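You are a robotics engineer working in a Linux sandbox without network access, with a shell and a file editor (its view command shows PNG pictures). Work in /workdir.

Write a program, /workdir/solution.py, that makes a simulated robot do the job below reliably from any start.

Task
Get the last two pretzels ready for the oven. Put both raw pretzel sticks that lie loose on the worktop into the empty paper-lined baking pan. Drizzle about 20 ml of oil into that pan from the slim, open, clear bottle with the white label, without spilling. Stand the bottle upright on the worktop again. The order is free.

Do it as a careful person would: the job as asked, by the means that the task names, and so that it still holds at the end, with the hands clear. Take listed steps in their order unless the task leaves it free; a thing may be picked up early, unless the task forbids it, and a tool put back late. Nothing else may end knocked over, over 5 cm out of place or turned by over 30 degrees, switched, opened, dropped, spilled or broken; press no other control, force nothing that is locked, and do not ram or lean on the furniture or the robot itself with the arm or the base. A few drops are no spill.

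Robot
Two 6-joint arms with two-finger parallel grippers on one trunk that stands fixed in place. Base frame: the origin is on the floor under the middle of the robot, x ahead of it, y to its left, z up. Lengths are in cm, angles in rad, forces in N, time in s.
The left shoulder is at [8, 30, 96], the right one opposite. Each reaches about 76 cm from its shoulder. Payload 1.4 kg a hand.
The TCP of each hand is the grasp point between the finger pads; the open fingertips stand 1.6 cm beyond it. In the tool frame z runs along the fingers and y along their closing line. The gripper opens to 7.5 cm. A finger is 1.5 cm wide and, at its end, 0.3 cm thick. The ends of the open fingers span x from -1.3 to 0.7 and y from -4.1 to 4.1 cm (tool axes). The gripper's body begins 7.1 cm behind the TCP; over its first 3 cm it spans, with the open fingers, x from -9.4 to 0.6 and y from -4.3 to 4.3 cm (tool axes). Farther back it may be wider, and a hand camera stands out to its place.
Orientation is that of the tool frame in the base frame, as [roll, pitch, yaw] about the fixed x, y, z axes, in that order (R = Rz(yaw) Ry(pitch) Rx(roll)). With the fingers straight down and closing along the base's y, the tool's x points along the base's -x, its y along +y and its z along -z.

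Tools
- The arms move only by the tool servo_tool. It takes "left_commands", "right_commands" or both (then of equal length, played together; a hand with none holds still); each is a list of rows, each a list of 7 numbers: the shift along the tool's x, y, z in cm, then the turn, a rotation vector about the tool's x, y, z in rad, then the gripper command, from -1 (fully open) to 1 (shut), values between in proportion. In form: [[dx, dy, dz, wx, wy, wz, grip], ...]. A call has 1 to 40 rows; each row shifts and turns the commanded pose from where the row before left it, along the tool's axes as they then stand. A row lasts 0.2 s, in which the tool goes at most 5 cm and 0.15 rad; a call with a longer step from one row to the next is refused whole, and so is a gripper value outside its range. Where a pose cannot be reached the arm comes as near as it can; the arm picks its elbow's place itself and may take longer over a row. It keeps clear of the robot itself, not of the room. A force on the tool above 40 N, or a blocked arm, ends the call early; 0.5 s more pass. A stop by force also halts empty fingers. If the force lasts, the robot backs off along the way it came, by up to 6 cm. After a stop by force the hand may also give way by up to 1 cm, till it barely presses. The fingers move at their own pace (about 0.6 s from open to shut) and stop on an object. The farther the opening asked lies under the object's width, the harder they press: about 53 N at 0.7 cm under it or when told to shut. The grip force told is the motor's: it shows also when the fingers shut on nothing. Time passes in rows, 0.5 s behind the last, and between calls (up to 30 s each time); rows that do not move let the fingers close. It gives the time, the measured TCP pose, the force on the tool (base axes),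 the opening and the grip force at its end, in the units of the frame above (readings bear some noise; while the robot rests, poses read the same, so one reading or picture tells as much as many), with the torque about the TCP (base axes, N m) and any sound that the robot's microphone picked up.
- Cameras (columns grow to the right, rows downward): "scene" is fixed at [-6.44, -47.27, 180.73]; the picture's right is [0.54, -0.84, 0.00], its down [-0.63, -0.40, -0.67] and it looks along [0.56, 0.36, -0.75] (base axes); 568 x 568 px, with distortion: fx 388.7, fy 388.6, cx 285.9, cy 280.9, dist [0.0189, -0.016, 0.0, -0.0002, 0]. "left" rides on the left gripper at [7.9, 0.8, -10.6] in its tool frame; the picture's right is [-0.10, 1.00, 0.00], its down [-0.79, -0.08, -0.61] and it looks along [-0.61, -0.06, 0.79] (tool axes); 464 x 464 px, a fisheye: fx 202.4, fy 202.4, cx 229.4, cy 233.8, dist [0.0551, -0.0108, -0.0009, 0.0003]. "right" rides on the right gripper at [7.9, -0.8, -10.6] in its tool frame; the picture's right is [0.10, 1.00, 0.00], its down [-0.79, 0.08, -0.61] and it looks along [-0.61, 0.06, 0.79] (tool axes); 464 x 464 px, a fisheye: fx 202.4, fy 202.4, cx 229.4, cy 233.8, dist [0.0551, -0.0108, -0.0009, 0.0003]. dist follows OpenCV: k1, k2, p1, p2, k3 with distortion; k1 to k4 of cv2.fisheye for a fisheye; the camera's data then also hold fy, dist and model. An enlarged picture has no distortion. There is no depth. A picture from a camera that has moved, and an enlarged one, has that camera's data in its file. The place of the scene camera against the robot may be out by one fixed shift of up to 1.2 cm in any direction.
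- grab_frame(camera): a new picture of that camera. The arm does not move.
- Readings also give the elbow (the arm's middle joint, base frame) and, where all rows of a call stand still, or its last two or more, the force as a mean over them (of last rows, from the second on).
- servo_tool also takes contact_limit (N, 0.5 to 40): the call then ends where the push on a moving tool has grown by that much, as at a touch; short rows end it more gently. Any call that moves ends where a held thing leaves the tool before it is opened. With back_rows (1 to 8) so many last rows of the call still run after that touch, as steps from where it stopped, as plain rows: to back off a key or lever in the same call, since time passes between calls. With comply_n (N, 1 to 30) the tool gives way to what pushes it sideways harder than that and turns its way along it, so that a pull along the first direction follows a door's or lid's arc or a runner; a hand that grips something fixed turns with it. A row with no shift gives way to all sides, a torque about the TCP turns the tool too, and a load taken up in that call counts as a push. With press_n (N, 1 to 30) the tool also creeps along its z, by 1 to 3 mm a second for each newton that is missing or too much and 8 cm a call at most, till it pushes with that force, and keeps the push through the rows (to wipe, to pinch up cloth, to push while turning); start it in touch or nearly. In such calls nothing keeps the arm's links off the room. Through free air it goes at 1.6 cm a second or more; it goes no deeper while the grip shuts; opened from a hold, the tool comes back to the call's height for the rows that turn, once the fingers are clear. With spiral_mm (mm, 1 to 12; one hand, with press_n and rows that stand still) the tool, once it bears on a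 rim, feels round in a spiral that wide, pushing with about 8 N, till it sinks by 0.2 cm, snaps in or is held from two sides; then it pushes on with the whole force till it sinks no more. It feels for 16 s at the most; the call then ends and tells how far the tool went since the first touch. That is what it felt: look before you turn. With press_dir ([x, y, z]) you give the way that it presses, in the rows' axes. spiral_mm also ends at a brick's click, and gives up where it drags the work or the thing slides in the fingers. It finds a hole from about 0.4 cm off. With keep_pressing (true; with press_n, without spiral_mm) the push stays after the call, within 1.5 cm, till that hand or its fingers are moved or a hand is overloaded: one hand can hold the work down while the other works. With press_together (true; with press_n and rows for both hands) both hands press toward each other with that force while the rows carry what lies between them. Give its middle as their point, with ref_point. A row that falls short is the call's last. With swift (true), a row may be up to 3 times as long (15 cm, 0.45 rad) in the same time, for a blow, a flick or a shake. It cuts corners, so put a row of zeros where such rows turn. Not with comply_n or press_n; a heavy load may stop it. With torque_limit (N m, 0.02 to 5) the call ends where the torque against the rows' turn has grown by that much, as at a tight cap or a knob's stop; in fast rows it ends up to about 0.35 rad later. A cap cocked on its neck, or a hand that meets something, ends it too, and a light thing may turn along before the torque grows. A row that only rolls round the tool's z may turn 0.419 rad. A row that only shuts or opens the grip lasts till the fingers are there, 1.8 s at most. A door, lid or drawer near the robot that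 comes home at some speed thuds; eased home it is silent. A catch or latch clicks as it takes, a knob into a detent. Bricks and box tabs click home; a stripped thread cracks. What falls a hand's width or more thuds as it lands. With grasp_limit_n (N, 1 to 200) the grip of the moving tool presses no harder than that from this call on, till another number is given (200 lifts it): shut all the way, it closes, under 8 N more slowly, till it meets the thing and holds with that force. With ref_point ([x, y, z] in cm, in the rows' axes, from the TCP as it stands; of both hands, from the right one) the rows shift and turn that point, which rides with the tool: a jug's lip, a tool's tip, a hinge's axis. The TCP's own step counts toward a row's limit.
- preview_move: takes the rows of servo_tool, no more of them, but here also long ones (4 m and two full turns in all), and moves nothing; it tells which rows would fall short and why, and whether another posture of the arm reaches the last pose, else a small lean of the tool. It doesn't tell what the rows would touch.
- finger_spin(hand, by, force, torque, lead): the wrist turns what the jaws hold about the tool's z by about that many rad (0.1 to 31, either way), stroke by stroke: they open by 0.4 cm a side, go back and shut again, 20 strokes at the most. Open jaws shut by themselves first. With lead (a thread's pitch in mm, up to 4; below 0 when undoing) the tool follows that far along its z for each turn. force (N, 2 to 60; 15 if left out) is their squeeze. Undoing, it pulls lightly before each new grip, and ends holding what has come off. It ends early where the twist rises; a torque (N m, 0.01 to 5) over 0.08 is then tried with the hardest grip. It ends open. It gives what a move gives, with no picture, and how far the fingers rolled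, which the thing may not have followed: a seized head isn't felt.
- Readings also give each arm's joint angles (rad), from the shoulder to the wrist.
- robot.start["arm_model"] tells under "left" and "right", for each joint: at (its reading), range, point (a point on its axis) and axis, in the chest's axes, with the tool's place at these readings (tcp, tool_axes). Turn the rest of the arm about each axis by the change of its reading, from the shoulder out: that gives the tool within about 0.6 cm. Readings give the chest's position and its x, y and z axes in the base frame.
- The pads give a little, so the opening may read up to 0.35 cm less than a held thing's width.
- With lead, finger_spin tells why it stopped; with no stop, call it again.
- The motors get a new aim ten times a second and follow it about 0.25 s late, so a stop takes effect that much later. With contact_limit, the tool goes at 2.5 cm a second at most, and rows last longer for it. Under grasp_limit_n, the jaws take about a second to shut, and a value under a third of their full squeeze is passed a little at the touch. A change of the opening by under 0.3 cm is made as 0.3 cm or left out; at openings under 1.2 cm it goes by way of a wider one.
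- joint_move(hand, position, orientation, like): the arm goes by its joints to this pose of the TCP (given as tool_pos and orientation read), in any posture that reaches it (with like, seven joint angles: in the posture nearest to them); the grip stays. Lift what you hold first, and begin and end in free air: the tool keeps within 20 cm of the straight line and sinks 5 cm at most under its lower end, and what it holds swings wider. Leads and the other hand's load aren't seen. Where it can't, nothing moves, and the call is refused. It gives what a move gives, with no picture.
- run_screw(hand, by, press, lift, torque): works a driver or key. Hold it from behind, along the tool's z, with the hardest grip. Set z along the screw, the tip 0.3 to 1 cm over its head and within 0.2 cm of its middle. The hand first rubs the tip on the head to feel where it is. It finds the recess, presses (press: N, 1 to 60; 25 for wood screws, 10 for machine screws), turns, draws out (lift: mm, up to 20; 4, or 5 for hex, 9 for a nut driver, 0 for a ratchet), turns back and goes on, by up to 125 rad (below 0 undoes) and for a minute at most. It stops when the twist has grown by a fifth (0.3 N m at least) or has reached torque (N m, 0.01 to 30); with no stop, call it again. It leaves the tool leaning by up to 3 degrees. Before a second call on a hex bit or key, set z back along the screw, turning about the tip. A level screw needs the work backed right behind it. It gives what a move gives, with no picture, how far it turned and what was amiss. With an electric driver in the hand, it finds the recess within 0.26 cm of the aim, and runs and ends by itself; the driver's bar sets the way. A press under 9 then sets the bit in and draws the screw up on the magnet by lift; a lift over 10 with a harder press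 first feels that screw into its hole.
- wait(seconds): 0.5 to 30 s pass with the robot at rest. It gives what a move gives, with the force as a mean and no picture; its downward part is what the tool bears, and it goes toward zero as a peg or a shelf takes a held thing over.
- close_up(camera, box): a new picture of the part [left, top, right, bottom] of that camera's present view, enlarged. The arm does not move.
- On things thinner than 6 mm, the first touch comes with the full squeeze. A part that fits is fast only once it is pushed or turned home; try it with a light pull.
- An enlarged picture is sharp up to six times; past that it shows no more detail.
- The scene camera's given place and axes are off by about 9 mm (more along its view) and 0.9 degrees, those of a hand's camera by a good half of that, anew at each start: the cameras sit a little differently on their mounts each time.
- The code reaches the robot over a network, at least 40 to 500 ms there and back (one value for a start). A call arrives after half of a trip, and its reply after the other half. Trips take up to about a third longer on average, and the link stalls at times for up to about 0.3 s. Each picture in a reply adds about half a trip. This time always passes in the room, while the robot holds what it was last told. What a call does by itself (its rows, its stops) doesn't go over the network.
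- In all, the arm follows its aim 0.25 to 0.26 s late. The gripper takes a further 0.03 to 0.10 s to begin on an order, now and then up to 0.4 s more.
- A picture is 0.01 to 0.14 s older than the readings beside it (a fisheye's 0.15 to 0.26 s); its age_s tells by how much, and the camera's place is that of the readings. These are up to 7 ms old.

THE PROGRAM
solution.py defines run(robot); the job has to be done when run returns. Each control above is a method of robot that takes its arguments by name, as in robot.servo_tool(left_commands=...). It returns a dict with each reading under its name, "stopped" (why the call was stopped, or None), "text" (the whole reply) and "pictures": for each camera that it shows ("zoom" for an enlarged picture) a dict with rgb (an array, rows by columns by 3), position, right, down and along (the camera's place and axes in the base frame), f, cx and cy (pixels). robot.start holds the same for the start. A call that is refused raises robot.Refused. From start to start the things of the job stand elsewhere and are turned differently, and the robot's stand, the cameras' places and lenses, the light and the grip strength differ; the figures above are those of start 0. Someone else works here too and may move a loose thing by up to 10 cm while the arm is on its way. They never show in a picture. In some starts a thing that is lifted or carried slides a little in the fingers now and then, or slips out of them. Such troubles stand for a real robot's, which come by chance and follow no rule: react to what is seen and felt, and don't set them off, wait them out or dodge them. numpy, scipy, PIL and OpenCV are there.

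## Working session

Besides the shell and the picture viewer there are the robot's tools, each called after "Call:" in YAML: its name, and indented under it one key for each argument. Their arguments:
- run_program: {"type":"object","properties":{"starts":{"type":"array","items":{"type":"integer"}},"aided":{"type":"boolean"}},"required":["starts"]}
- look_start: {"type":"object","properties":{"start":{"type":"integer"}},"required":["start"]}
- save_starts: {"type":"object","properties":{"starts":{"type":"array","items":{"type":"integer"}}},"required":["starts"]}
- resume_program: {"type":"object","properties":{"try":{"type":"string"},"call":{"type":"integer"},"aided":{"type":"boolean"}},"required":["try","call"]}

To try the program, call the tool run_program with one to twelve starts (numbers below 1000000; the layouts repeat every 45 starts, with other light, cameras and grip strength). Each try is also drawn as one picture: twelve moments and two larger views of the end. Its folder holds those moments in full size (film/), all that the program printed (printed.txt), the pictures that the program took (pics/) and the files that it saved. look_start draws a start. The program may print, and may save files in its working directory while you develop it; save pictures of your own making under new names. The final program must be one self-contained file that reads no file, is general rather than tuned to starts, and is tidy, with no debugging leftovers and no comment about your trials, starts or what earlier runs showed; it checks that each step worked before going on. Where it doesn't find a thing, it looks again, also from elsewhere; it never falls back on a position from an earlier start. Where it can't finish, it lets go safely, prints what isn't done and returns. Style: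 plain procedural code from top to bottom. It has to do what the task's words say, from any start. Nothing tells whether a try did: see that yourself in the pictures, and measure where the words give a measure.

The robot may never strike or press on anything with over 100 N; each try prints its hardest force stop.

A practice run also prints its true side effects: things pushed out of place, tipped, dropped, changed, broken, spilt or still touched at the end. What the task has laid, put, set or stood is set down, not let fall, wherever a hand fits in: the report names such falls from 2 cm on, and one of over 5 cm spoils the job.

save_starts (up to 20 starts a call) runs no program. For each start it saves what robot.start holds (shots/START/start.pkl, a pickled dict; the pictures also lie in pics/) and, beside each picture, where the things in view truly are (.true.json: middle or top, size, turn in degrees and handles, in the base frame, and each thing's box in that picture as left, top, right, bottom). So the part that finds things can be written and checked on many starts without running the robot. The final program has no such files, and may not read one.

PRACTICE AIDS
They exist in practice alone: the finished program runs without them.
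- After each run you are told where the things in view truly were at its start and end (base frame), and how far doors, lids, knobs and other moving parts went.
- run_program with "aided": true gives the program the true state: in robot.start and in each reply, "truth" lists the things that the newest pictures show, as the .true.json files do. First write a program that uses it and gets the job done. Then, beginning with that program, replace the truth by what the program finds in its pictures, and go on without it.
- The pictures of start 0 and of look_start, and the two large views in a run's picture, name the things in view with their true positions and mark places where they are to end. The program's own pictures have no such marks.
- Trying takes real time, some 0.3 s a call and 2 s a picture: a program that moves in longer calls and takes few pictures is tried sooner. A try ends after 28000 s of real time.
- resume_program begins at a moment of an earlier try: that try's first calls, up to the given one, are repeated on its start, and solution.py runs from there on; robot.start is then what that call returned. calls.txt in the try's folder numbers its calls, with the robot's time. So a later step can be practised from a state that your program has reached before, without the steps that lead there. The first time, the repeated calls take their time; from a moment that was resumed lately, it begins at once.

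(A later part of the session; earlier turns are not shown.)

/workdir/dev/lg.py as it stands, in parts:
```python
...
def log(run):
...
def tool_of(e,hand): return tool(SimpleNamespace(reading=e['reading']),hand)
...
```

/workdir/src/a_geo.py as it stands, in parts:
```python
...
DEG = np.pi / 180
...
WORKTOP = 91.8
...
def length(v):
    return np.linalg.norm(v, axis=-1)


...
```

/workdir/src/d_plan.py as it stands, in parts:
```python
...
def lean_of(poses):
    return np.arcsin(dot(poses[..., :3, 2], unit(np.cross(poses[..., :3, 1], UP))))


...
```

Call:
run_program:
  starts: [56,57,58,64,47,59,60,61,62,63,65,66]
  aided: true

```text
start 56: the program ran to its end; ended at 228 s after 146 calls; force stops 0; side effects: none; picture: runs/015_start56/film.png
truly, at the start (base frame, cm): pretzel stick middle [39.2, 25.9, 92.8]; baking pan middle [47.6, -1.6, 92.7], turned -100.0 degrees; pretzel stick middle [48.7, 23.7, 92.9]; oil bottle middle [52.1, -33.2, 102.1], turned 21.0 degrees; oil bottle cap middle [47.0, -45.0, 92.5], turned -90.0 degrees; gap cover strip middle [55.1, 40.2, 91.2], turned -90.0 degrees; utensil drawer middle [52.4, 15.6, 77.0], slid to 0.0 (shut 0.0, open 40.0); parchment sheet middle [48.3, -1.1, 92.7], its own corners [[30.7, 15.5, 94.1], [26.2, -10.8, 93.9], [65.7, -17.8, 94.0], [70.4, 8.5, 94.6]], 100% lying open; pastry brush middle [60.0, -47.0, 92.4], turned -86.0 degrees; cutlery drawer middle [52.5, -32.2, 77.0], slid to 0.0 (shut 0.0, open 40.0)
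truly, at the end (base frame, cm): pretzel stick middle [38.4, -2.7, 93.3]; baking pan middle [47.6, -1.6, 92.7], turned -100.0 degrees; pretzel stick middle [51.2, -4.6, 93.4]; oil bottle middle [53.0, -33.2, 102.1], turned 26.0 degrees; worktop top [64.0, -54.0, 91.8], turned -90.0 degrees; oil bottle cap middle [47.0, -45.0, 92.5], turned -90.0 degrees; gap cover strip middle [55.1, 40.2, 91.2], turned -90.0 degrees; parchment sheet middle [48.6, -3.3, 93.2], its own corners [[27.4, 8.1, 95.1], [30.0, -17.3, 96.7], [69.4, -15.2, 94.7], [67.7, 11.5, 94.6]], 96% lying open
truly, parts that move: utensil drawer slides from 0 (shut) to 400 (open) mm: 0 at the start, 0 to 0 on the way, 0 at the end; cutlery drawer slides from 0 (shut) to 400 (open) mm: 0 at the start, 0 to 0 on the way, 0 at the end; baking soda box flap turns from 0 (shut) to 170 (open) degrees: 84 at the start, 84 to 84 on the way, 84 at the end; corn starch box flap turns from 0 (shut) to 170 (open) degrees: 100 at the start, 100 to 100 on the way, 100 at the end
Sticks laid in the pan: 2. Oil poured: 19.6 ml.
real 1819 s

start 57: the program ran to its end; ended at 252 s after 161 calls; force stops 0; side effects: none; picture: runs/015_start57/film.png
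truly, at the start (base frame, cm): pretzel stick middle [44.2, 20.9, 92.8]; baking pan middle [56.0, -8.0, 92.7], turned -90.0 degrees; pretzel stick middle [53.7, 18.7, 92.9]; oil bottle middle [56.5, -37.5, 102.1], turned -86.0 degrees; worktop top [69.0, -59.0, 91.8], turned -90.0 degrees; oil bottle cap middle [52.0, -50.0, 92.5], turned -90.0 degrees; cutlery drawer middle [57.5, -37.2, 77.0], slid to 0.0 (shut 0.0, open 40.0); gap cover strip middle [60.1, 35.2, 91.2], turned -90.0 degrees; utensil drawer middle [57.4, 10.6, 77.0], slid to 0.0 (shut 0.0, open 40.0); pastry brush middle [65.0, -52.0, 92.4], turned -86.0 degrees; parchment sheet middle [56.6, -7.4, 92.7], its own corners [[36.3, 5.9, 94.0], [36.5, -20.8, 93.9], [76.7, -20.9, 94.0], [76.7, 5.9, 94.6]], 99% lying open; ramekin middle [71.0, -35.0, 94.1], turned -90.0 degrees
truly, at the end (base frame, cm): pretzel stick middle [49.0, -8.0, 93.3]; baking pan middle [56.0, -8.0, 92.7], turned -90.0 degrees; pretzel stick middle [55.4, -6.4, 93.4]; oil bottle middle [57.2, -37.6, 102.1], turned -85.0 degrees; worktop top [69.0, -59.0, 91.8], turned -90.0 degrees; oil bottle cap middle [52.0, -50.0, 92.5], turned -90.0 degrees; gap cover strip middle [60.1, 35.2, 91.2], turned -90.0 degrees; parchment sheet middle [53.4, -5.4, 93.1], its own corners [[33.2, 7.8, 95.6], [33.8, -19.0, 95.3], [73.9, -18.4, 92.2], [73.6, 8.2, 94.8]], 98% lying open
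truly, parts that move: cutlery drawer slides from 0 (shut) to 400 (open) mm: 0 at the start, 0 to 0 on the way, 0 at the end; utensil drawer slides from 0 (shut) to 400 (open) mm: 0 at the start, 0 to 0 on the way, 0 at the end; right front burner knob turns from 0 (shut) to 290 (open) degrees: 0 at the start, 0 to 0 on the way, 0 at the end; baking soda box flap turns from 0 (shut) to 170 (open) degrees: 84 at the start, 84 to 84 on the way, 84 at the end; corn starch box flap turns from 0 (shut) to 170 (open) degrees: 100 at the start, 100 to 100 on the way, 100 at the end
Sticks laid in the pan: 2. Oil poured: 19.1 ml.
real 2484 s

start 58: the program ran to its end; ended at 336 s after 220 calls; force stops 0; side effects: none; picture: runs/015_start58/film.png
truly, at the start (base frame, cm): pretzel stick middle [39.2, 25.9, 92.8]; baking pan middle [51.0, -3.0, 92.7], turned -90.0 degrees; pretzel stick middle [48.7, 23.7, 92.9]; oil bottle middle [42.6, -32.0, 102.1], turned 3.0 degrees; worktop top [64.0, -54.0, 91.8], turned -90.0 degrees; oil bottle cap middle [47.0, -45.0, 92.5], turned -90.0 degrees; gap cover strip middle [55.1, 40.2, 91.2], turned -90.0 degrees; utensil drawer middle [52.4, 15.6, 77.0], slid to 0.0 (shut 0.0, open 40.0); pastry brush middle [60.0, -47.0, 92.4], turned -86.0 degrees; parchment sheet middle [51.6, -2.4, 92.7], its own corners [[31.3, 10.9, 94.0], [31.5, -15.8, 93.9], [71.7, -15.9, 94.0], [71.7, 10.9, 94.6]], 99% lying open; cutlery drawer middle [52.5, -32.2, 77.0], slid to 0.0 (shut 0.0, open 40.0)
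truly, at the end (base frame, cm): pretzel stick middle [42.5, -3.5, 93.3]; baking pan middle [51.0, -3.0, 92.7], turned -90.0 degrees; pretzel stick middle [57.1, -1.8, 93.4]; oil bottle middle [43.5, -32.3, 102.1], turned 2.0 degrees; worktop top [64.0, -54.0, 91.8], turned -90.0 degrees; oil bottle cap middle [47.0, -45.0, 92.5], turned -90.0 degrees; gap cover strip middle [55.1, 40.2, 91.2], turned -90.0 degrees; parchment sheet middle [51.1, -6.4, 93.1], its own corners [[32.0, 8.3, 93.7], [30.0, -18.0, 94.3], [70.5, -21.1, 94.1], [71.4, 5.7, 95.0]], 97% lying open
truly, parts that move: utensil drawer slides from 0 (shut) to 400 (open) mm: 0 at the start, 0 to 0 on the way, 0 at the end; cutlery drawer slides from 0 (shut) to 400 (open) mm: 0 at the start, 0 to 0 on the way, 0 at the end; corn starch box flap turns from 0 (shut) to 170 (open) degrees: 100 at the start, 100 to 100 on the way, 100 at the end; right front burner knob turns from 0 (shut) to 290 (open) degrees: 0 at the start, 0 to 0 on the way, 0 at the end; baking soda box flap turns from 0 (shut) to 170 (open) degrees: 84 at the start, 84 to 84 on the way, 84 at the end
Sticks laid in the pan: 2. Oil poured: 20.2 ml.
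real 2436 s

start 64: the program ran to its end; ended at 212 s after 146 calls; force stops 0; side effects: none; picture: runs/015_start64/film.png
truly, at the start (base frame, cm): pretzel stick middle [30.6, 46.0, 92.8]; baking pan middle [58.8, 29.7, 92.7], turned -56.0 degrees; pretzel stick middle [38.9, 51.2, 92.9]; oil bottle middle [72.1, 0.4, 102.1], turned -33.0 degrees; worktop top [104.7, 7.1, 91.8], turned -45.0 degrees; gap cover strip middle [31.7, 67.4, 91.2], turned -45.0 degrees; utensil drawer middle [47.2, 48.1, 77.0], slid to 0.0 (shut 0.0, open 40.0); parchment sheet middle [59.0, 30.5, 92.7], its own corners [[34.7, 30.2, 93.9], [49.9, 8.2, 94.0], [83.1, 30.5, 94.0], [68.4, 52.8, 94.5]], 100% lying open
truly, at the end (base frame, cm): pretzel stick middle [64.4, 38.9, 93.6]; baking pan middle [58.8, 29.7, 92.7], turned -56.0 degrees; pretzel stick middle [54.6, 25.1, 93.4]; oil bottle middle [73.5, 1.7, 102.1], turned -49.0 degrees; worktop top [104.7, 7.1, 91.8], turned -45.0 degrees; parchment sheet middle [58.7, 29.6, 92.7], its own corners [[35.0, 29.6, 94.8], [49.6, 7.1, 93.6], [82.8, 30.1, 93.8], [67.6, 52.1, 94.1]], 99% lying open
truly, parts that move: utensil drawer slides from 0 (shut) to 400 (open) mm: 0 at the start, 0 to 0 on the way, 0 at the end; corn starch box flap turns from 0 (shut) to 170 (open) degrees: 100 at the start, 100 to 100 on the way, 100 at the end; baking soda box flap turns from 0 (shut) to 170 (open) degrees: 84 at the start, 84 to 84 on the way, 84 at the end; cutlery drawer slides from 0 (shut) to 400 (open) mm: 0 at the start, 0 to 0 on the way, 0 at the end; hood light switch turns from -10 (shut) to 10 (open) degrees: 10 at the start, 10 to 10 on the way, 10 at the end
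Sticks laid in the pan: 2. Oil poured: 0.0 ml.
Not done: about 20 ml of oil are still missing.
real 548 s

start 47: the program ran to its end; ended at 286 s after 161 calls; force stops 0; side effects: none; picture: runs/015_start47/film.png
truly, at the start (base frame, cm): pretzel stick middle [39.2, 25.9, 92.8]; baking pan middle [46.7, -5.0, 92.7], turned -97.0 degrees; pretzel stick middle [48.7, 23.7, 92.9]; oil bottle middle [48.8, -36.7, 102.1], turned 169.0 degrees; worktop top [64.0, -54.0, 91.8], turned -90.0 degrees; oil bottle cap middle [47.0, -45.0, 92.5], turned -90.0 degrees; gap cover strip middle [55.1, 40.2, 91.2], turned -90.0 degrees; utensil drawer middle [52.4, 15.6, 77.0], slid to 0.0 (shut 0.0, open 40.0); pastry brush middle [60.0, -47.0, 92.4], turned -86.0 degrees; parchment sheet middle [47.4, -4.5, 92.7], its own corners [[28.8, 11.3, 93.9], [25.8, -15.3, 93.9], [65.6, -20.4, 94.0], [69.0, 6.2, 94.6]], 100% lying open; cutlery drawer middle [52.5, -32.2, 77.0], slid to 0.0 (shut 0.0, open 40.0)
truly, at the end (base frame, cm): pretzel stick middle [47.4, -5.2, 93.3]; baking pan middle [46.7, -5.0, 92.7], turned -97.0 degrees; pretzel stick middle [37.9, -4.6, 93.4]; oil bottle middle [49.7, -36.7, 102.1], turned 173.0 degrees; worktop top [64.0, -54.0, 91.8], turned -90.0 degrees; oil bottle cap middle [47.0, -45.0, 92.5], turned -90.0 degrees; gap cover strip middle [55.1, 40.2, 91.2], turned -90.0 degrees; parchment sheet middle [45.1, -5.1, 92.9], its own corners [[27.5, 11.1, 95.2], [23.5, -15.4, 95.4], [63.1, -21.4, 93.8], [67.1, 5.1, 93.7]], 99% lying open
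truly, parts that move: utensil drawer slides from 0 (shut) to 400 (open) mm: 0 at the start, 0 to 0 on the way, 0 at the end; cutlery drawer slides from 0 (shut) to 400 (open) mm: 0 at the start, 0 to 0 on the way, 0 at the end; corn starch box flap turns from 0 (shut) to 170 (open) degrees: 100 at the start, 100 to 100 on the way, 100 at the end; baking soda box flap turns from 0 (shut) to 170 (open) degrees: 84 at the start, 84 to 84 on the way, 84 at the end
Sticks laid in the pan: 2. Oil poured: 19.8 ml.
real 2794 s

start 59: the program ran to its end; ended at 260 s after 157 calls; force stops 0; side effects: none; picture: runs/015_start59/film.png
truly, at the start (base frame, cm): pretzel stick middle [49.2, 5.9, 92.8]; baking pan middle [58.4, -26.8, 92.7], turned 84.0 degrees; pretzel stick middle [58.7, 3.7, 92.9]; oil bottle middle [58.3, -58.3, 102.1], turned -106.0 degrees; worktop top [74.0, -74.0, 91.8], turned -90.0 degrees; gap cover strip middle [65.1, 20.2, 91.2], turned -90.0 degrees; oil bottle cap middle [57.0, -65.0, 92.5], turned -90.0 degrees; parchment sheet middle [57.7, -27.3, 92.7], its own corners [[76.5, -42.8, 93.9], [79.1, -16.2, 94.0], [39.3, -11.7, 94.0], [36.3, -38.3, 94.6]], 100% lying open
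truly, at the end (base frame, cm): pretzel stick middle [64.5, -23.9, 93.3]; baking pan middle [58.4, -26.8, 92.7], turned 84.0 degrees; pretzel stick middle [63.2, -34.3, 93.7]; oil bottle middle [58.8, -59.0, 102.1], turned -106.0 degrees; worktop top [74.0, -74.0, 91.8], turned -90.0 degrees; parchment sheet middle [60.3, -27.5, 93.0], its own corners [[80.0, -40.7, 96.3], [80.1, -14.5, 94.4], [40.2, -14.0, 93.9], [40.0, -40.7, 94.7]], 97% lying open
truly, parts that move: utensil drawer slides from 0 (shut) to 400 (open) mm: 0 at the start, 0 to 0 on the way, 0 at the end; corn starch box flap turns from 0 (shut) to 170 (open) degrees: 100 at the start, 100 to 100 on the way, 100 at the end; baking soda box flap turns from 0 (shut) to 170 (open) degrees: 84 at the start, 84 to 84 on the way, 84 at the end; cutlery drawer slides from 0 (shut) to 400 (open) mm: 0 at the start, 0 to 0 on the way, 0 at the end; linen drawer slides from 0 (shut) to 400 (open) mm: 0 at the start, 0 to 0 on the way, 0 at the end
Sticks laid in the pan: 2. Oil poured: 19.1 ml.
real 2349 s

start 60: the program ran to its end; ended at 258 s after 159 calls; force stops 0; side effects: none; picture: runs/015_start60/film.png
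truly, at the start (base frame, cm): pretzel stick middle [39.2, 25.9, 92.8]; baking pan middle [48.6, -0.5, 92.7], turned -83.0 degrees; pretzel stick middle [48.7, 23.7, 92.9]; oil bottle middle [45.7, -23.7, 102.1], turned -5.0 degrees; worktop top [64.0, -54.0, 91.8], turned -90.0 degrees; oil bottle cap middle [47.0, -45.0, 92.5], turned -90.0 degrees; gap cover strip middle [55.1, 40.2, 91.2], turned -90.0 degrees; parchment sheet middle [49.1, 0.1, 92.7], its own corners [[27.5, 11.1, 94.1], [30.7, -15.4, 93.9], [70.6, -10.9, 94.0], [67.6, 15.7, 94.6]], 100% lying open; utensil drawer middle [52.4, 15.6, 77.0], slid to 0.0 (shut 0.0, open 40.0); pastry brush middle [60.0, -47.0, 92.4], turned -86.0 degrees; cutlery drawer middle [52.5, -32.2, 77.0], slid to 0.0 (shut 0.0, open 40.0)
truly, at the end (base frame, cm): pretzel stick middle [48.1, -2.0, 93.3]; baking pan middle [48.6, -0.5, 92.7], turned -83.0 degrees; pretzel stick middle [38.4, -3.3, 93.4]; oil bottle middle [46.6, -23.5, 102.1], turned -5.0 degrees; worktop top [64.0, -54.0, 91.8], turned -90.0 degrees; oil bottle cap middle [47.0, -45.0, 92.5], turned -90.0 degrees; gap cover strip middle [55.1, 40.2, 91.2], turned -90.0 degrees; parchment sheet middle [48.3, -4.6, 93.2], its own corners [[28.1, 6.9, 94.9], [29.3, -19.2, 95.2], [69.7, -15.9, 93.7], [66.8, 10.7, 93.9]], 95% lying open
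truly, parts that move: utensil drawer slides from 0 (shut) to 400 (open) mm: 0 at the start, 0 to 0 on the way, 0 at the end; cutlery drawer slides from 0 (shut) to 400 (open) mm: 0 at the start, 0 to 0 on the way, 0 at the end; corn starch box flap turns from 0 (shut) to 170 (open) degrees: 100 at the start, 100 to 100 on the way, 100 at the end; baking soda box flap turns from 0 (shut) to 170 (open) degrees: 84 at the start, 84 to 84 on the way, 84 at the end
Sticks laid in the pan: 2. Oil poured: 19.3 ml.
real 2380 s

start 61: the program ran to its end; ended at 290 s after 167 calls; force stops 0; side effects: none; picture: runs/015_start61/film.png
truly, at the start (base frame, cm): pretzel stick middle [39.2, 25.9, 92.8]; baking pan middle [51.0, -3.0, 92.7], turned -90.0 degrees; pretzel stick middle [48.7, 23.7, 92.9]; oil bottle middle [51.7, -26.8, 102.1], turned 35.0 degrees; oil bottle cap middle [47.0, -45.0, 92.5], turned -90.0 degrees; gap cover strip middle [55.1, 40.2, 91.2], turned -90.0 degrees; utensil drawer middle [52.4, 15.6, 77.0], slid to 0.0 (shut 0.0, open 40.0); pastry brush middle [60.0, -47.0, 92.4], turned -86.0 degrees; parchment sheet middle [51.6, -2.4, 92.7], its own corners [[31.3, 10.9, 94.0], [31.5, -15.8, 93.9], [71.7, -15.9, 94.0], [71.7, 10.9, 94.6]], 99% lying open; cutlery drawer middle [52.5, -32.2, 77.0], slid to 0.0 (shut 0.0, open 40.0)
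truly, at the end (base frame, cm): pretzel stick middle [39.4, -3.5, 93.3]; baking pan middle [51.0, -3.1, 92.7], turned -90.0 degrees; pretzel stick middle [49.2, -4.7, 93.4]; oil bottle middle [52.5, -26.7, 102.1], turned 39.0 degrees; worktop top [64.0, -54.0, 91.8], turned -90.0 degrees; oil bottle cap middle [47.0, -45.0, 92.5], turned -90.0 degrees; gap cover strip middle [55.1, 40.2, 91.2], turned -90.0 degrees; parchment sheet middle [49.7, -2.9, 92.9], its own corners [[29.0, 9.1, 95.3], [30.6, -17.7, 94.2], [70.7, -14.9, 93.8], [69.0, 11.8, 94.4]], 99% lying open
truly, parts that move: utensil drawer slides from 0 (shut) to 400 (open) mm: 0 at the start, 0 to 0 on the way, 0 at the end; cutlery drawer slides from 0 (shut) to 400 (open) mm: 0 at the start, 0 to 0 on the way, 0 at the end; corn starch box flap turns from 0 (shut) to 170 (open) degrees: 100 at the start, 100 to 100 on the way, 100 at the end; baking soda box flap turns from 0 (shut) to 170 (open) degrees: 84 at the start, 84 to 84 on the way, 84 at the end
Sticks laid in the pan: 2. Oil poured: 19.1 ml.
real 2848 s

start 62: the simulator could not run this start; take another

start 63: the program ran to its end; ended at 250 s after 161 calls; force stops 0; side effects: none; picture: runs/015_start63/film.png
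truly, at the start (base frame, cm): pretzel stick middle [49.2, 5.9, 92.8]; baking pan middle [61.0, -23.0, 92.7], turned -90.0 degrees; pretzel stick middle [58.7, 3.7, 92.9]; oil bottle middle [45.9, -48.6, 102.1], turned 176.0 degrees; parchment sheet middle [61.6, -22.4, 92.7], its own corners [[41.3, -9.1, 94.0], [41.5, -35.8, 93.9], [81.7, -35.9, 94.0], [81.7, -9.1, 94.6]], 99% lying open; gap cover strip middle [65.1, 20.2, 91.2], turned -90.0 degrees; cutlery drawer middle [62.5, -52.2, 77.0], slid to 0.0 (shut 0.0, open 40.0); utensil drawer middle [62.4, -4.4, 77.0], slid to 0.0 (shut 0.0, open 40.0); oil bottle cap middle [57.0, -65.0, 92.5], turned -90.0 degrees; oven door middle [39.9, 59.6, 57.2], turned to -0.0 degrees (shut 0.0, open 88.0)
truly, at the end (base frame, cm): pretzel stick middle [54.3, -18.2, 93.4]; baking pan middle [61.0, -23.0, 92.7], turned -90.0 degrees; pretzel stick middle [55.7, -29.5, 93.5]; oil bottle middle [46.5, -49.0, 102.1], turned 176.0 degrees; worktop top [74.0, -74.0, 91.8], turned -90.0 degrees; parchment sheet middle [56.2, -21.6, 93.0], its own corners [[36.7, -7.1, 95.0], [35.8, -33.7, 96.7], [75.6, -36.3, 93.3], [77.5, -9.8, 93.0]], 99% lying open
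truly, parts that move: cutlery drawer slides from 0 (shut) to 400 (open) mm: 0 at the start, 0 to 0 on the way, 0 at the end; utensil drawer slides from 0 (shut) to 400 (open) mm: 0 at the start, 0 to 0 on the way, 0 at the end; oven door turns from 0 (shut) to 88 (open) degrees: -0 at the start, -0 to -0 on the way, -0 at the end; baking soda box flap turns from 0 (shut) to 170 (open) degrees: 84 at the start, 84 to 84 on the way, 84 at the end; corn starch box flap turns from 0 (shut) to 170 (open) degrees: 100 at the start, 100 to 100 on the way, 100 at the end
Sticks laid in the pan: 2. Oil poured: 19.8 ml.
real 2172 s

start 65: the program ran to its end; ended at 230 s after 161 calls; force stops 0; side effects: none; picture: runs/015_start65/film.png
truly, at the start (base frame, cm): pretzel stick middle [39.2, 25.9, 92.8]; baking pan middle [48.1, -6.6, 92.7], turned 96.0 degrees; pretzel stick middle [48.7, 23.7, 92.9]; oil bottle middle [46.3, -36.2, 102.1], turned -136.0 degrees; worktop top [64.0, -54.0, 91.8], turned -90.0 degrees; oil bottle cap middle [47.0, -45.0, 92.5], turned -90.0 degrees; gap cover strip middle [55.1, 40.2, 91.2], turned -90.0 degrees; utensil drawer middle [52.4, 15.6, 77.0], slid to 0.0 (shut 0.0, open 40.0); pastry brush middle [60.0, -47.0, 92.4], turned -86.0 degrees; cutlery drawer middle [52.5, -32.2, 77.0], slid to 0.0 (shut 0.0, open 40.0); parchment sheet middle [47.6, -7.2, 92.7], its own corners [[69.1, -18.4, 93.9], [66.1, 8.1, 94.0], [26.3, 4.2, 94.0], [28.8, -22.5, 94.6]], 100% lying open
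truly, at the end (base frame, cm): pretzel stick middle [38.3, -8.7, 93.3]; baking pan middle [48.1, -6.6, 92.7], turned 96.0 degrees; pretzel stick middle [51.5, -6.8, 93.6]; oil bottle middle [47.2, -36.4, 102.1], turned -137.0 degrees; worktop top [64.0, -54.0, 91.8], turned -90.0 degrees; oil bottle cap middle [47.0, -45.0, 92.5], turned -90.0 degrees; parchment sheet middle [46.4, -11.2, 93.3], its own corners [[68.3, -21.5, 94.8], [64.6, 4.7, 92.2], [26.7, -0.3, 97.1], [28.0, -26.9, 95.7]], 96% lying open; gap cover strip middle [55.1, 40.2, 91.2], turned -90.0 degrees
truly, parts that move: utensil drawer slides from 0 (shut) to 400 (open) mm: 0 at the start, 0 to 0 on the way, 0 at the end; cutlery drawer slides from 0 (shut) to 400 (open) mm: 0 at the start, 0 to 0 on the way, 0 at the end; corn starch box flap turns from 0 (shut) to 170 (open) degrees: 100 at the start, 100 to 100 on the way, 100 at the end; baking soda box flap turns from 0 (shut) to 170 (open) degrees: 84 at the start, 84 to 84 on the way, 84 at the end; right front burner knob turns from 0 (shut) to 290 (open) degrees: 0 at the start, 0 to 0 on the way, 0 at the end
Sticks laid in the pan: 2. Oil poured: 19.8 ml.
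real 2164 s

start 66: the program ran to its end; ended at 264 s after 161 calls; force stops 0; side effects: none; picture: runs/015_start66/film.png
truly, at the start (base frame, cm): pretzel stick middle [44.2, 10.9, 92.8]; baking pan middle [51.4, -18.8, 92.7], turned -102.0 degrees; pretzel stick middle [53.7, 8.7, 92.9]; oil bottle middle [50.6, -50.0, 102.1], turned 76.0 degrees; worktop top [69.0, -69.0, 91.8], turned -90.0 degrees; parchment sheet middle [52.1, -18.4, 92.7], its own corners [[35.0, -1.1, 94.0], [29.8, -27.3, 94.0], [69.0, -35.6, 94.0], [74.6, -9.5, 94.6]], 100% lying open; cutlery drawer middle [57.5, -47.2, 77.0], slid to 0.0 (shut 0.0, open 40.0); oil bottle cap middle [52.0, -60.0, 92.5], turned -90.0 degrees; ramekin middle [71.0, -45.0, 94.1], turned -90.0 degrees; gap cover strip middle [60.1, 25.2, 91.2], turned -90.0 degrees; pastry brush middle [65.0, -62.0, 92.4], turned -86.0 degrees
truly, at the end (base frame, cm): pretzel stick middle [56.9, -28.1, 93.3]; baking pan middle [51.4, -18.8, 92.7], turned -102.0 degrees; pretzel stick middle [49.0, -11.5, 93.4]; oil bottle middle [51.3, -50.2, 102.1], turned 83.0 degrees; worktop top [69.0, -69.0, 91.8], turned -90.0 degrees; parchment sheet middle [55.6, -18.6, 93.3], its own corners [[42.0, 0.7, 96.3], [31.8, -23.3, 92.3], [67.9, -37.9, 97.5], [78.9, -14.0, 96.9]], 94% lying open; gap cover strip middle [60.1, 25.2, 91.2], turned -90.0 degrees; hood light switch middle [53.6, 44.1, 151.4], turned to 10.0 degrees (shut -10.0, open 10.0)
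truly, parts that move: cutlery drawer slides from 0 (shut) to 400 (open) mm: 0 at the start, 0 to 0 on the way, 0 at the end; hood light switch turns from -10 (shut) to 10 (open) degrees: 10 at the start, 10 to 10 on the way, 10 at the end; utensil drawer slides from 0 (shut) to 400 (open) mm: 0 at the start, 0 to 0 on the way, 0 at the end; corn starch box flap turns from 0 (shut) to 170 (open) degrees: 100 at the start, 100 to 100 on the way, 100 at the end; baking soda box flap turns from 0 (shut) to 170 (open) degrees: 84 at the start, 84 to 84 on the way, 84 at the end; right front burner knob turns from 0 (shut) to 290 (open) degrees: 0 at the start, 0 to 0 on the way, 0 at the end
Sticks laid in the pan: 2. Oil poured: 19.6 ml.
real 2285 s
```

```bash
cd /workdir/dev && export OMP_NUM_THREADS=1; cat mv.py; python3 mv.py '015_start*' v 2>&1 | cut -c1-200 | head -70; python3 tl.py '015_start64' bBo 90 400 | cut -c1-160 | head -50
```

```text
from lg import *
for run in sorted(d.split('/')[-2] for d in glob.glob('/workdir/runs/%s/log.pkl'%sys.argv[1])):
    L=log(run); last={}; first={}; out=[]
    for e in L:
        if e['f'] not in('order','start'): continue
        r=e['r']
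        for t in r.get('truth',[]):
            n=t['name']
            if n not in('parchment sheet','baking pan'): continue
            c=np.array(t['centre'])
            first.setdefault(n,c)
            if n in last and length(c-last[n])>0.7:
                hand='left' if 'left_commands' in e['k'] else 'right'; T=tool_of(e,hand)
                out.append('%d %s %s %s%s'%(e['n'],n[:5],[b for b in e['by'] if b not in('follow','persist')][-2:],c-last[n],' z%.0f'%(T[2,3]-WORKTOP)))
            if n not in last or length(c-last[n])>0.7: last[n]=c
    print(run,{n[:5]:np.round(last[n]-first[n],1).tolist() for n in last}); 
    if len(sys.argv)>2: print('   '+'\n   '.join(out))
015_start47 {'bakin': [0.0, 0.0, 0.0], 'parch': [-1.8, -0.9, 0.1]}
   21 parch ['put_down', 'glide'] [-1.  -0.9  0. ] z5
   23 parch ['release_stick', 'set_opening'] [-0.8  0.   0.1] z3
015_start56 {'bakin': [0.0, 0.0, 0.0], 'parch': [0.4, -2.1, 0.5]}
   22 parch ['put_down', 'glide'] [-0.6 -0.5  0. ] z3
   25 parch ['release_stick', 'glide'] [ 2.3 -1.   0.2] z12
   48 parch ['put_down', 'glide'] [-1.3 -0.6  0.3] z5
015_start57 {'bakin': [0.0, 0.0, 0.0], 'parch': [-3.2, 2.0, 0.4]}
   23 parch ['put_down', 'glide'] [-1.8  2.9  0.4] z6
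   25 parch ['release_stick', 'set_opening'] [-0.6 -0.6  0. ] z4
   50 parch ['release_stick', 'set_opening'] [-0.8 -0.3  0. ] z4
015_start58 {'bakin': [0.0, 0.0, 0.0], 'parch': [-0.4, -3.9, 0.4]}
   23 parch ['put_down', 'glide'] [-1.7 -2.   0.3] z5
   48 parch ['put_down', 'glide'] [ 1.3 -1.9  0.1] z6
015_start59 {'bakin': [0.0, 0.0, 0.0], 'parch': [2.6, -0.2, 0.3]}
   21 parch ['put_down', 'glide'] [1.5 0.2 0.1] z5
   46 parch ['put_down', 'glide'] [ 1.1 -0.4  0.2] z6
015_start60 {'bakin': [0.0, 0.0, 0.0], 'parch': [-0.4, -4.6, 0.5]}
   22 parch ['put_down', 'glide'] [ 1.2 -2.3  0.4] z5
   49 parch ['put_down', 'glide'] [-1.6 -2.3  0.1] z3
015_start61 {'bakin': [0.0, 0.0, 0.0], 'parch': [-1.4, -0.6, 0.1]}
   24 parch ['put_down', 'glide'] [-0.2  0.7  0. ] z3
   48 parch ['put_down', 'glide'] [-1.2 -1.3  0.1] z5
015_start63 {'bakin': [0.0, 0.0, 0.0], 'parch': [-5.4, 0.8, 0.3]}
   24 parch ['put_down', 'glide'] [-2.3  0.3  0.1] z8
   25 parch ['put_down', 'glide'] [-3.1 -0.4  0.2] z6
   27 parch ['release_stick', 'glide'] [0.  0.9 0. ] z9
015_start64 {'bakin': [0.0, 0.0, 0.0], 'parch': [-0.1, -0.9, 0.0]}
   25 parch ['put_down', 'glide'] [-0.1 -0.9  0. ] z2
015_start65 {'bakin': [0.0, 0.0, 0.0], 'parch': [-1.1, -3.8, 0.6]}
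   21 parch ['put_down', 'glide'] [-0.7 -2.8  0.4] z5
   22 parch ['put_down', 'glide'] [-0.4 -1.   0.2] z3
015_start66 {'bakin': [0.0, 0.0, 0.0], 'parch': [3.4, -0.3, 0.6]}
   46 parch ['put_down', 'glide'] [ 3.4 -0.3  0.6] z6
== 015_start64
 60  98.3 no loose; laid 2
 65 101.2 sight locate_bottle 075_right err [-1.5 -0.5 -4.1] lean [1.5 2.6] q [0.73, 0.75, 0.73]
 69 110.2 sight close_in 082_right err [ 0.8 -0.5 -1.5] lean [-0.4  2.5] q [0.67]
 73 114.0 sight close_in 086_right err [ 1.3 -0.4 -1.1] lean [0.8 2.7] q [0.67]
 77 117.0 sight close_in 091_right err [ 1.1 -0.1 -0.9] lean [-0.6  2. ] q [0.61]
 82 122.7 TAKEN right [0.67, 0.64] box [170, 30, 340, 201]
 83 126.6 STOP ['carry_bottle', 'glide', 'persist'] stopped in row 3 (right hand): the held thing left the tool; the comma
 86 128.6 LOST 102_zoom
 88 135.3 STOP ['back_away', 'glide', 'persist'] stopped in row 5 (right hand): the arm was blocked; the commanded pose
 91 136.7 sight stand_bottle 107_right err [ 0.9 -0.3 -1.4] lean [0.8 3.2] q [0.7]
 96 143.1 sight locate_bottle 111_right err [-1.3 -1.1 -1.5] lean [-2.2  2.3] q [0.76]
100 151.7 sight close_in 118_right err [ 1.  -0.8 -1.6] lean [0.2 2.7] q [0.72]
104 155.8 sight close_in 122_right err [ 1.2 -0.1 -1.2] lean [1.5 3.2] q [0.64]
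108 159.4 sight close_in 126_right err [ 1.   0.  -0.9] lean [-0.   2.6] q [0.59]
113 164.8 TAKEN right [0.61, 0.63] box [167, 30, 339, 202]
114 168.7 STOP ['carry_bottle', 'glide', 'persist'] stopped in row 3 (right hand): the held thing left the tool; the comma NOTE ['carry_bottle', 'glide'] right 
115 169.8  NOTE ['carry_bottle', 'glide'] right hand o row 2 (row 2: the arm is stretched; short by 1.2 cm and 0.035 rad)
116 169.8 LOST 137_zoom
120 177.0 sight stand_bottle 141_right  q []
125 182.0 sight locate_bottle 144_right err [-3.7 -0.9 -4.3] lean [0.5 0.7] q [0.8]
129 192.5 sight close_in 151_right err [ 0.8 -0.4 -1.5] lean [0.2 2.9] q [0.72]
130 194.4 close_in None
130 194.4 plan_side_grasp None
130 194.4 take_bottle None
135 199.5 sight locate_bottle 155_right err [-0.8 -0.5 -3.5] lean [1.  3.3] q [0.6]
135 199.5 plan_side_grasp None
135 199.5 take_bottle None
140 204.8 sight locate_bottle 160_right err [-0.4 -0.5 -2.8] lean [0.  3.2] q [0.73]
140 204.8 plan_side_grasp None
140 204.8 take_bottle None
145 208.5 sight locate_bottle 165_right err [-1.4 -0.5 -4.3] lean [1.3 2.6] q [0.71]
145 208.5 plan_side_grasp None
145 208.5 take_bottle None
```

View /workdir/runs/015_start66/film.png

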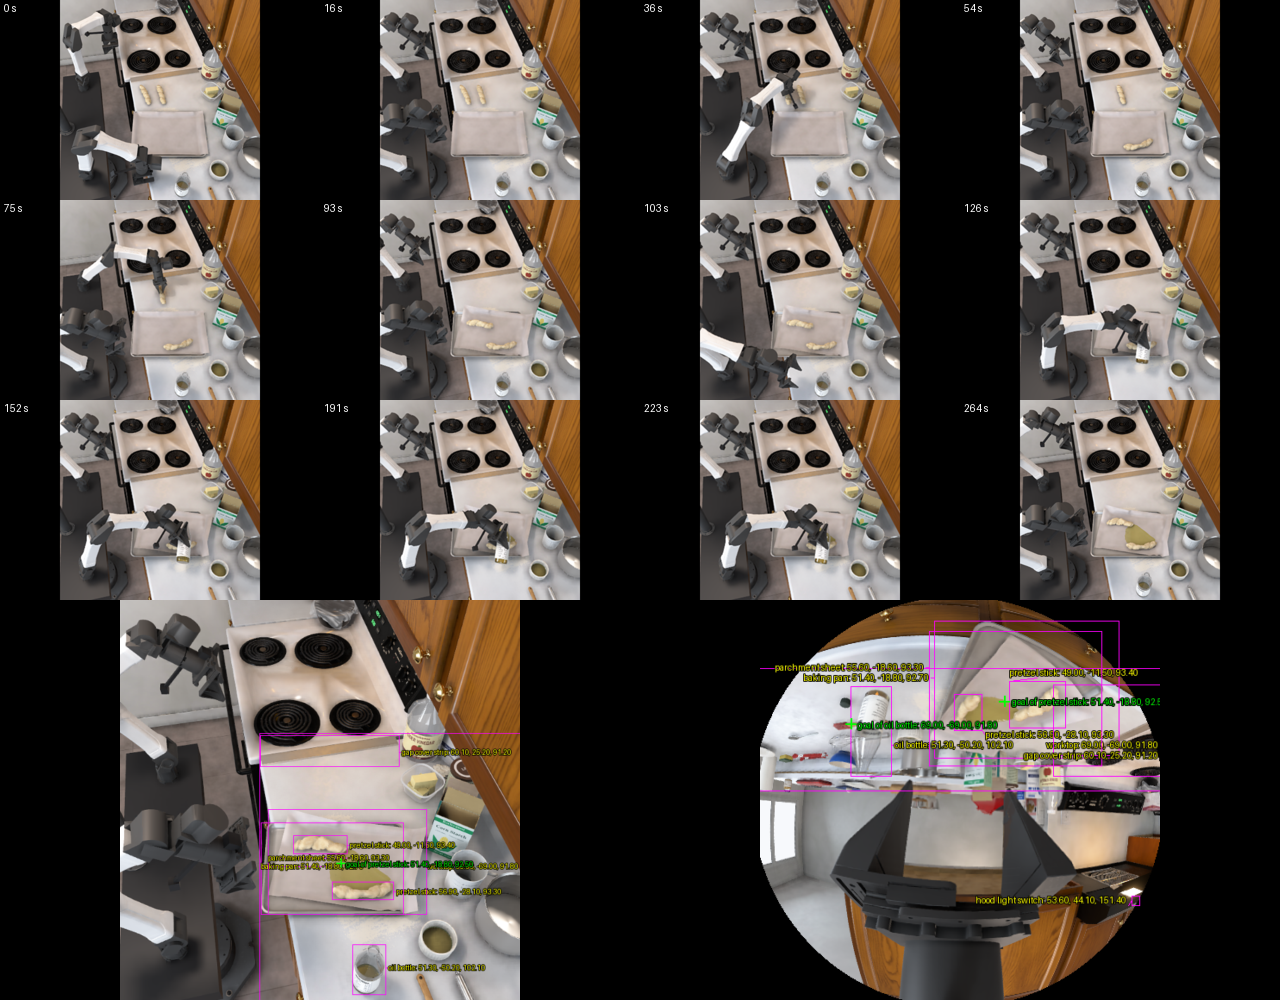

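```bash
cd /workdir/dev && export OMP_NUM_THREADS=1; cat p7.py; python3 p7.py '015_start*' 2>&1 | cut -c1-200 | head -40; cat k4.py
```

```text
from lg import *
for run in sorted(d.split('/')[-2] for d in glob.glob('/workdir/runs/%s/log.pkl'%sys.argv[1])):
    L=log(run); row=[]; hand=None
    for e in L:
        if e['f']!='order': continue
        k,r=e['k'],e['r']
        if k.get('grasp_limit_n',99)<10 and hand is None:
            hand='left' if 'left_commands' in k else 'right'; t0=r['time_s']; row=[]; T=tool_of(e,hand); head='%s %s l%.0f c%.0f:'%(run[9:],hand[0],lean_of(T)/DEG,np.arcsin(T[2,1])/DEG); n=0
        if hand and (hand+'_commands') in k:
            T=tool_of(e,hand); S=[t for t in r.get('truth',[]) if t['name']=='pretzel stick']
            if S and (n==0 or T[2,3]>WORKTOP+11):
                t=min(S,key=lambda t:length(T[:3,3]-t['centre'])); c=np.array(t['corners'])-T[:3,3]
                fwd=unit(np.cross(T[:3,1],UP)); u=c@fwd; c2=np.column_stack([u,c[:,2]])[np.argsort(u)]
                if n==0 and run[-2:]=='45': print(t)
                row.append('l%.0f back%s front%s'%(lean_of(T)/DEG,c2[:len(c2)//2].mean(0),c2[len(c2)//2:].mean(0)))
            n+=1
            if k.get('grasp_limit_n')==200: print(head,' | '.join(row[:1]+row[1:][-1:])); hand=None
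47 l l-6 c1: l-6 back[-6.7 -1.1] front[ 8.9 -0.6] | l-8 back[-5.  -4.1] front[ 7.7 -4.1]
47 l l-6 c-3: l-6 back[-6.5 -1. ] front[ 8.  -0.8] | l-7 back[-5.3 -4.2] front[ 6.5 -4.2]
56 l l-6 c-3: l-6 back[-6.7 -0.9] front[ 7.8 -0.7] | l-6 back[-5.9 -3.4] front[ 5.9 -4.2]
56 l l6 c-0: l6 back[-6.3 -0.9] front[ 8.8 -1.1] | l13 back[-5.1 -3.2] front[ 7.2 -5.2]
57 l l42 c5: l42 back[-7.1 -1.9] front[ 7.4 -1.9] | l47 back[-4.3 -6.8] front[ 6.1 -3.7]
57 l l30 c-0: l30 back[-7.7 -1.6] front[ 8.  -1.9] | l43 back[-5.1 -7.2] front[ 6.1 -5.4]
58 l l12 c-0: l12 back[-7.1 -1. ] front[ 8.6 -1.4] | l20 back[-6.2 -4.4] front[ 5.6 -6.1]
58 l l36 c2: l36 back[-6.2 -0.9] front[ 8.3 -1. ] | l47 back[-5.3 -5.3] front[ 5.2 -6.6]
59 r l42 c-9: l42 back[-6.4 -1.9] front[ 8.8 -1.6] | l43 back[-4.7 -4.7] front[ 6.9 -5.6]
59 r l36 c-24: l36 back[-6.4 -1.8] front[ 8.2 -1.8] | l42 back[-5.2 -4.3] front[ 5.6 -7. ]
60 l l12 c3: l12 back[-6. -1.] front[ 8.6 -1.2] | l20 back[-5.7 -4. ] front[ 5.  -6.5]
60 l l18 c0: l18 back[-7.1 -0.8] front[ 8.6 -1.4] | l28 back[-6.1 -4.4] front[ 5.9 -6.4]
61 l l-6 c-3: l-6 back[-6.5 -1.2] front[ 8. -1.] | l-10 back[-5.7 -4.4] front[ 6.3 -4.4]
61 l l12 c0: l12 back[-7.4 -0.9] front[ 8.2 -1.3] | l19 back[-6.  -4.7] front[ 6.3 -5.2]
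63 r l36 c-31: l36 back[-6.9 -2.8] front[ 7.3 -2.3] | l33 back[-3.4 -8. ] front[ 7.2 -4.4]
63 r l36 c-12: l36 back[-7.  -2.3] front[ 7.7 -2.2] | l32 back[-4.7 -5.8] front[ 5.7 -5.6]
64 l l-6 c-0: l-6 back[-6.1 -0.8] front[ 8.4 -0.6] | l-9 back[-5.3 -3.3] front[ 6.3 -3.5]
64 l l36 c0: l36 back[-6.9 -0.9] front[ 8.9 -0.8] | l46 back[-5.8 -2.8] front[ 5.7 -5.7]
65 l l18 c-0: l18 back[-6.9 -0.9] front[ 8.9 -1.3] | l28 back[-5.  -4.8] front[ 6.7 -5.3]
65 l l30 c1: l30 back[-5.9 -1. ] front[ 8.6 -1.1] | l43 back[-5.  -4.2] front[ 5.9 -6.4]
66 r l36 c-7: l36 back[-7.2 -2.2] front[ 8.6 -1.8] | l32 back[-5.2 -4.8] front[ 6.1 -5.2]
66 l l36 c3: l36 back[-5.7 -1. ] front[ 8.8 -1.2] | l45 back[-4.6 -4.3] front[ 5.5 -7.4]
from lg import *
for run in sorted(d.split('/')[-2] for d in glob.glob('/workdir/runs/%s/log.pkl'%sys.argv[1])):
    L=log(run); row=[]; hand=None; t0=None
    for e in L:
        if e['f']!='order': continue
        k,r=e['k'],e['r']
        if k.get('grasp_limit_n',99)<10 and hand is None:
            hand='left' if 'left_commands' in k else 'right'; t0=r['time_s']; row=[]; T=tool_of(e,hand); head='%s %s lean %.0f cant %.0f:'%(run[9:],hand[0],lean_of(T)/DEG,np.arcsin(T[2,1])/DEG)
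            P0=[t for t in r.get('truth',[]) if t['name']=='parchment sheet']
        if hand and (hand+'_commands') in k:
            T=tool_of(e,hand); S=[t for t in r.get('truth',[]) if t['name']=='pretzel stick']
            s='%.0fs z%.0f o%.2f'%(r['time_s']-t0,T[2,3]-WORKTOP,r[hand+'_opening'])
            if S:
                t=min(S,key=lambda t:length(T[:3,3]-t['centre'])); z=np.array(t['corners'])[:,2]
                s+=' [%.1f %.1f]'%(t['foot_top_z'][0]-T[2,3],t['foot_top_z'][1]-T[2,3]) if 'foot_top_z' in t else ' (%.1f %.1f)'%(z.min()-T[2,3],z.max()-T[2,3])
            row.append(s+('!' if r['stopped'] else ''))
            if k.get('grasp_limit_n')==200: print(head,' | '.join(row)); hand=None
```

```bash
cd /workdir/dev && cat xmk.sh x1.py; cat > /tmp/q.py <<'EOF'
from lg import *
L=log(sys.argv[1]); lo,hi=int(sys.argv[2]),int(sys.argv[3])
for e in L:
    if e['f']=='order' and lo<=e['n']<=hi:
        k,r=e['k'],e['r']; hand='left' if 'left_commands' in k else 'right'; T=tool_of(e,hand)
        P=[t for t in r.get('truth',[]) if t['name']=='parchment sheet']; S=[t for t in r.get('truth',[]) if t['name']=='pretzel stick']
        s=''
        if S:
            t=min(S,key=lambda t:length(T[:3,3]-t['centre'])); c=np.array(t['corners'])-[0,0,WORKTOP]; s=str(c.round(1).tolist())
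        print(e['n'],[b for b in e['by'] if b not in('follow','persist')][-2:],len(k.get(hand+'_commands',[])),T[:3,3]-[0,0,WORKTOP],'l%.0f c%.0f'%(lean_of(T)/DEG,np.arcsin(T[2,1])/DEG),P and P[0]['centre'],s)
EOF
PYTHONPATH=. python3 /tmp/q.py 015_start65 17 26;  PYTHONPATH=. python3 /tmp/q.py 015_start63 20 27; sed -n 17,27p ../runs/015_start65/calls.txt | cut -c1-100
```

```text
#!/bin/bash
cd /workdir; (cat src/*.py; sed "s/_F_/$2/;s/_W_/$3/;s/_B_/$4/" dev/$1) > solution.py; python3 -m py_compile solution.py

def run(robot):
    F,W,BACK=_F_,_W_,_B_
    job = SimpleNamespace(robot=robot, reading=robot.start, opening=dict.fromkeys(SIDE, FULL_OPENING), mount={}, pan=None, bottle=None)
    hand=min(SIDE,key=lambda h:tool(job,h)[2,3]); t0=robot.start['time_s']; job.opening[hand]=BESIDE
    def say(tag):
        r=job.reading; T=tool(job,hand); S=[t for t in r.get('truth',[]) if t['name']=='pretzel stick']; s=''
        if S:
            t=min(S,key=lambda t:length(T[:3,3]-t['centre'])); c=np.array(t['corners'])-T[:3,3]
            u=c@unit(np.cross(T[:3,1],UP)); c2=np.column_stack([u,c[:,2]])[np.argsort(u)]; s='%s %s top %.1f'%(c2[:2].mean(0).round(1),c2[2:].mean(0).round(1),t['top_z']-T[2,3])
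        print(tag,'%.1fs z%.0f o%.2f f%.1f'%(r['time_s']-t0,T[2,3]-WORKTOP,r[hand+'_opening'],r[hand+'_gripper_force']),s,'!' if r['stopped'] else '')
    if BACK:
        low=shifted(tool(job,hand),-BACK*unit(np.cross(tool(job,hand)[:3,1],UP)))
        glide(job,hand,shifted(low,0.8*UP)); touch_down(job,hand,2,9,-UP)
    job.opening[hand]=W
    follow(job, {hand: [shifted(tool(job, hand), 0.1 * UP)] * 9}, grasp_limit_n=F); say('pinch')
    low=tool(job,hand); high=raised(hand,low,None,None,CARRY_HEIGHT)
    follow(job,{hand:straight(low,high)}); say('up')
    for i in range(4):
        follow(job,{hand:np.concatenate([straight(tool(job,hand),shifted(high,np.array([0,-12.,0]))),straight(shifted(high,np.array([0,-12.,0])),high)])}); say('sway')
17 31.2 s servo_tool
18 34.0 s servo_tool
19 39.4 s servo_tool
20 39.4 s grab_frame
21 41.2 s servo_tool
22 42.4 s servo_tool
23 43.8 s servo_tool
24 44.8 s servo_tool
25 46.2 s servo_tool
26 46.2 s grab_frame
27 50.5 s servo_toolTraceback (most recent call last):
  File "/tmp/q.py", line 1, in <module>
    from lg import *
  File "/workdir/dev/lg.py", line 2, in <module>
    from util import *
  File "/workdir/dev/util.py", line 1, in <module>
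    import json,numpy as np,cv2,pickle,glob,os
ModuleNotFoundError: No module named 'cv2'
Traceback (most recent call last):
  File "/tmp/q.py", line 1, in <module>
    from lg import *
  File "/workdir/dev/lg.py", line 2, in <module>
    from util import *
  File "/workdir/dev/util.py", line 1, in <module>
    import json,numpy as np,cv2,pickle,glob,os
ModuleNotFoundError: No module named 'cv2'
```

```bash
cd /workdir/dev && cp /tmp/q.py q1.py; python3 q1.py 015_start65 17 26;  python3 q1.py 015_start63 20 27
```

```text
17 ['feel_worktop', 'touch_down'] 9 [38.9 27.4  1.7] l18 c-0 [47.6, -7.2, 92.7] [[41.2, 19.0, 0.5], [37.6, 34.1, 1.0], [36.8, 33.0, 0.3], [39.3, 18.4, 0.3]]
18 ['move_stick', 'pick_stick'] 9 [38.7 27.4  1.7] l18 c-0 [47.6, -7.2, 92.7] [[41.2, 18.9, 0.5], [37.5, 34.2, 0.8], [37.5, 34.2, 0.8], [39.2, 18.4, 0.2]]
19 ['carry_stick', 'ferry'] 24 [38.  -6.4 14.3] l28 c11 [47.6, -7.2, 92.7] [[41.2, -12.4, 9.2], [37.2, -1.1, 8.9], [36.2, -2.0, 10.0], [39.0, -13.3, 8.8]]
20 ['check_pan', 'look'] 0 [ 27.9 -28.7  27.8] l50 c0 [47.6, -7.2, 92.7] [[41.2, -12.4, 9.2], [37.2, -1.1, 8.9], [36.2, -2.0, 10.0], [39.0, -13.3, 8.7]]
21 ['put_down', 'glide'] 5 [38.2 -7.1  5. ] l19 c8 [46.9, -10.0, 93.1] [[40.7, -14.5, 1.2], [37.7, -1.8, 0.9], [35.9, -2.2, 1.6], [37.9, -15.4, 0.5]]
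22 ['put_down', 'glide'] 3 [38.1 -7.   2.5] l18 c7 [46.5, -11.0, 93.3] [[40.0, -15.3, 1.3], [37.0, -0.9, 0.8], [35.9, -0.3, 1.0], [38.1, -16.9, 1.3]]
23 ['release_stick', 'set_opening'] 3 [38.1 -7.   2.6] l18 c8 [46.4, -10.9, 93.4] [[39.9, -15.3, 1.2], [36.8, -0.9, 0.8], [35.8, -0.3, 1.1], [38.0, -16.9, 1.3]]
24 ['release_stick', 'glide'] 2 [37.6 -6.9  5.5] l17 c7 [46.4, -10.9, 93.4] [[39.9, -15.3, 1.2], [36.9, -0.9, 0.8], [35.8, -0.3, 1.1], [38.0, -16.9, 1.3]]
25 ['release_stick', 'glide'] 4 [37.7 -7.  11.7] l23 c9 [46.4, -10.9, 93.4] [[39.9, -15.3, 1.2], [36.9, -0.9, 0.8], [35.8, -0.3, 1.1], [38.0, -16.9, 1.2]]
26 ['move_stick', 'look'] 0 [ 27.9 -28.8  27.9] l50 c0 [46.4, -10.9, 93.4] [[39.9, -15.3, 1.2], [36.9, -0.9, 0.8], [35.8, -0.3, 1.1], [38.0, -16.9, 1.2]]
20 ['move_stick', 'pick_stick'] 9 [58.5  3.8  3.2] l36 c-31 [61.6, -22.4, 92.7] [[60.3, -3.0, 0.6], [59.4, 10.7, 0.8], [57.9, 11.4, 1.1], [58.0, -3.3, 0.2]]
21 ['carry_stick', 'ferry'] 27 [ 56.  -31.6  13.1] l31 c-3 [61.6, -22.4, 92.7] [[62.9, -30.3, 8.8], [63.4, -28.9, 8.4], [52.2, -30.5, 5.9], [52.6, -32.9, 4.8]]
22 ['carry_stick', 'ferry'] 2 [ 56.3 -31.4  14.4] l33 c-1 [61.6, -22.4, 92.7] [[63.3, -29.9, 10.2], [63.7, -28.5, 9.8], [52.6, -30.2, 6.9], [53.2, -32.7, 5.8]]
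23 ['check_pan', 'look'] 0 [ 56.3 -31.4  14.4] l33 c-1 [61.6, -22.4, 92.7] [[63.3, -29.9, 10.2], [63.7, -28.5, 9.8], [52.7, -30.3, 6.9], [53.3, -32.7, 5.8]]
24 ['put_down', 'glide'] 3 [ 57.1 -31.4   8.1] l35 c-1 [59.3, -22.1, 92.8] [[64.3, -30.1, 4.1], [64.8, -28.6, 3.7], [52.0, -29.7, 1.1], [52.4, -32.3, 1.5]]
25 ['put_down', 'glide'] 3 [ 56.3 -31.4   5.6] l34 c-1 [56.2, -22.5, 93.0] [[63.3, -30.1, 1.6], [63.8, -28.6, 1.1], [49.5, -30.0, 1.1], [48.9, -31.6, 1.3]]
26 ['release_stick', 'set_opening'] 3 [ 56.3 -31.4   5.6] l34 c-1 [56.2, -22.5, 93.0] [[62.3, -30.8, 1.3], [63.8, -28.4, 0.6], [49.4, -30.0, 0.9], [48.9, -31.7, 1.2]]
27 ['release_stick', 'glide'] 2 [ 56.3 -31.3   9.3] l35 c-1 [56.2, -21.6, 93.0] [[61.8, -30.1, 1.2], [63.5, -27.8, 0.7], [49.0, -28.7, 1.0], [48.4, -30.4, 1.2]]
```

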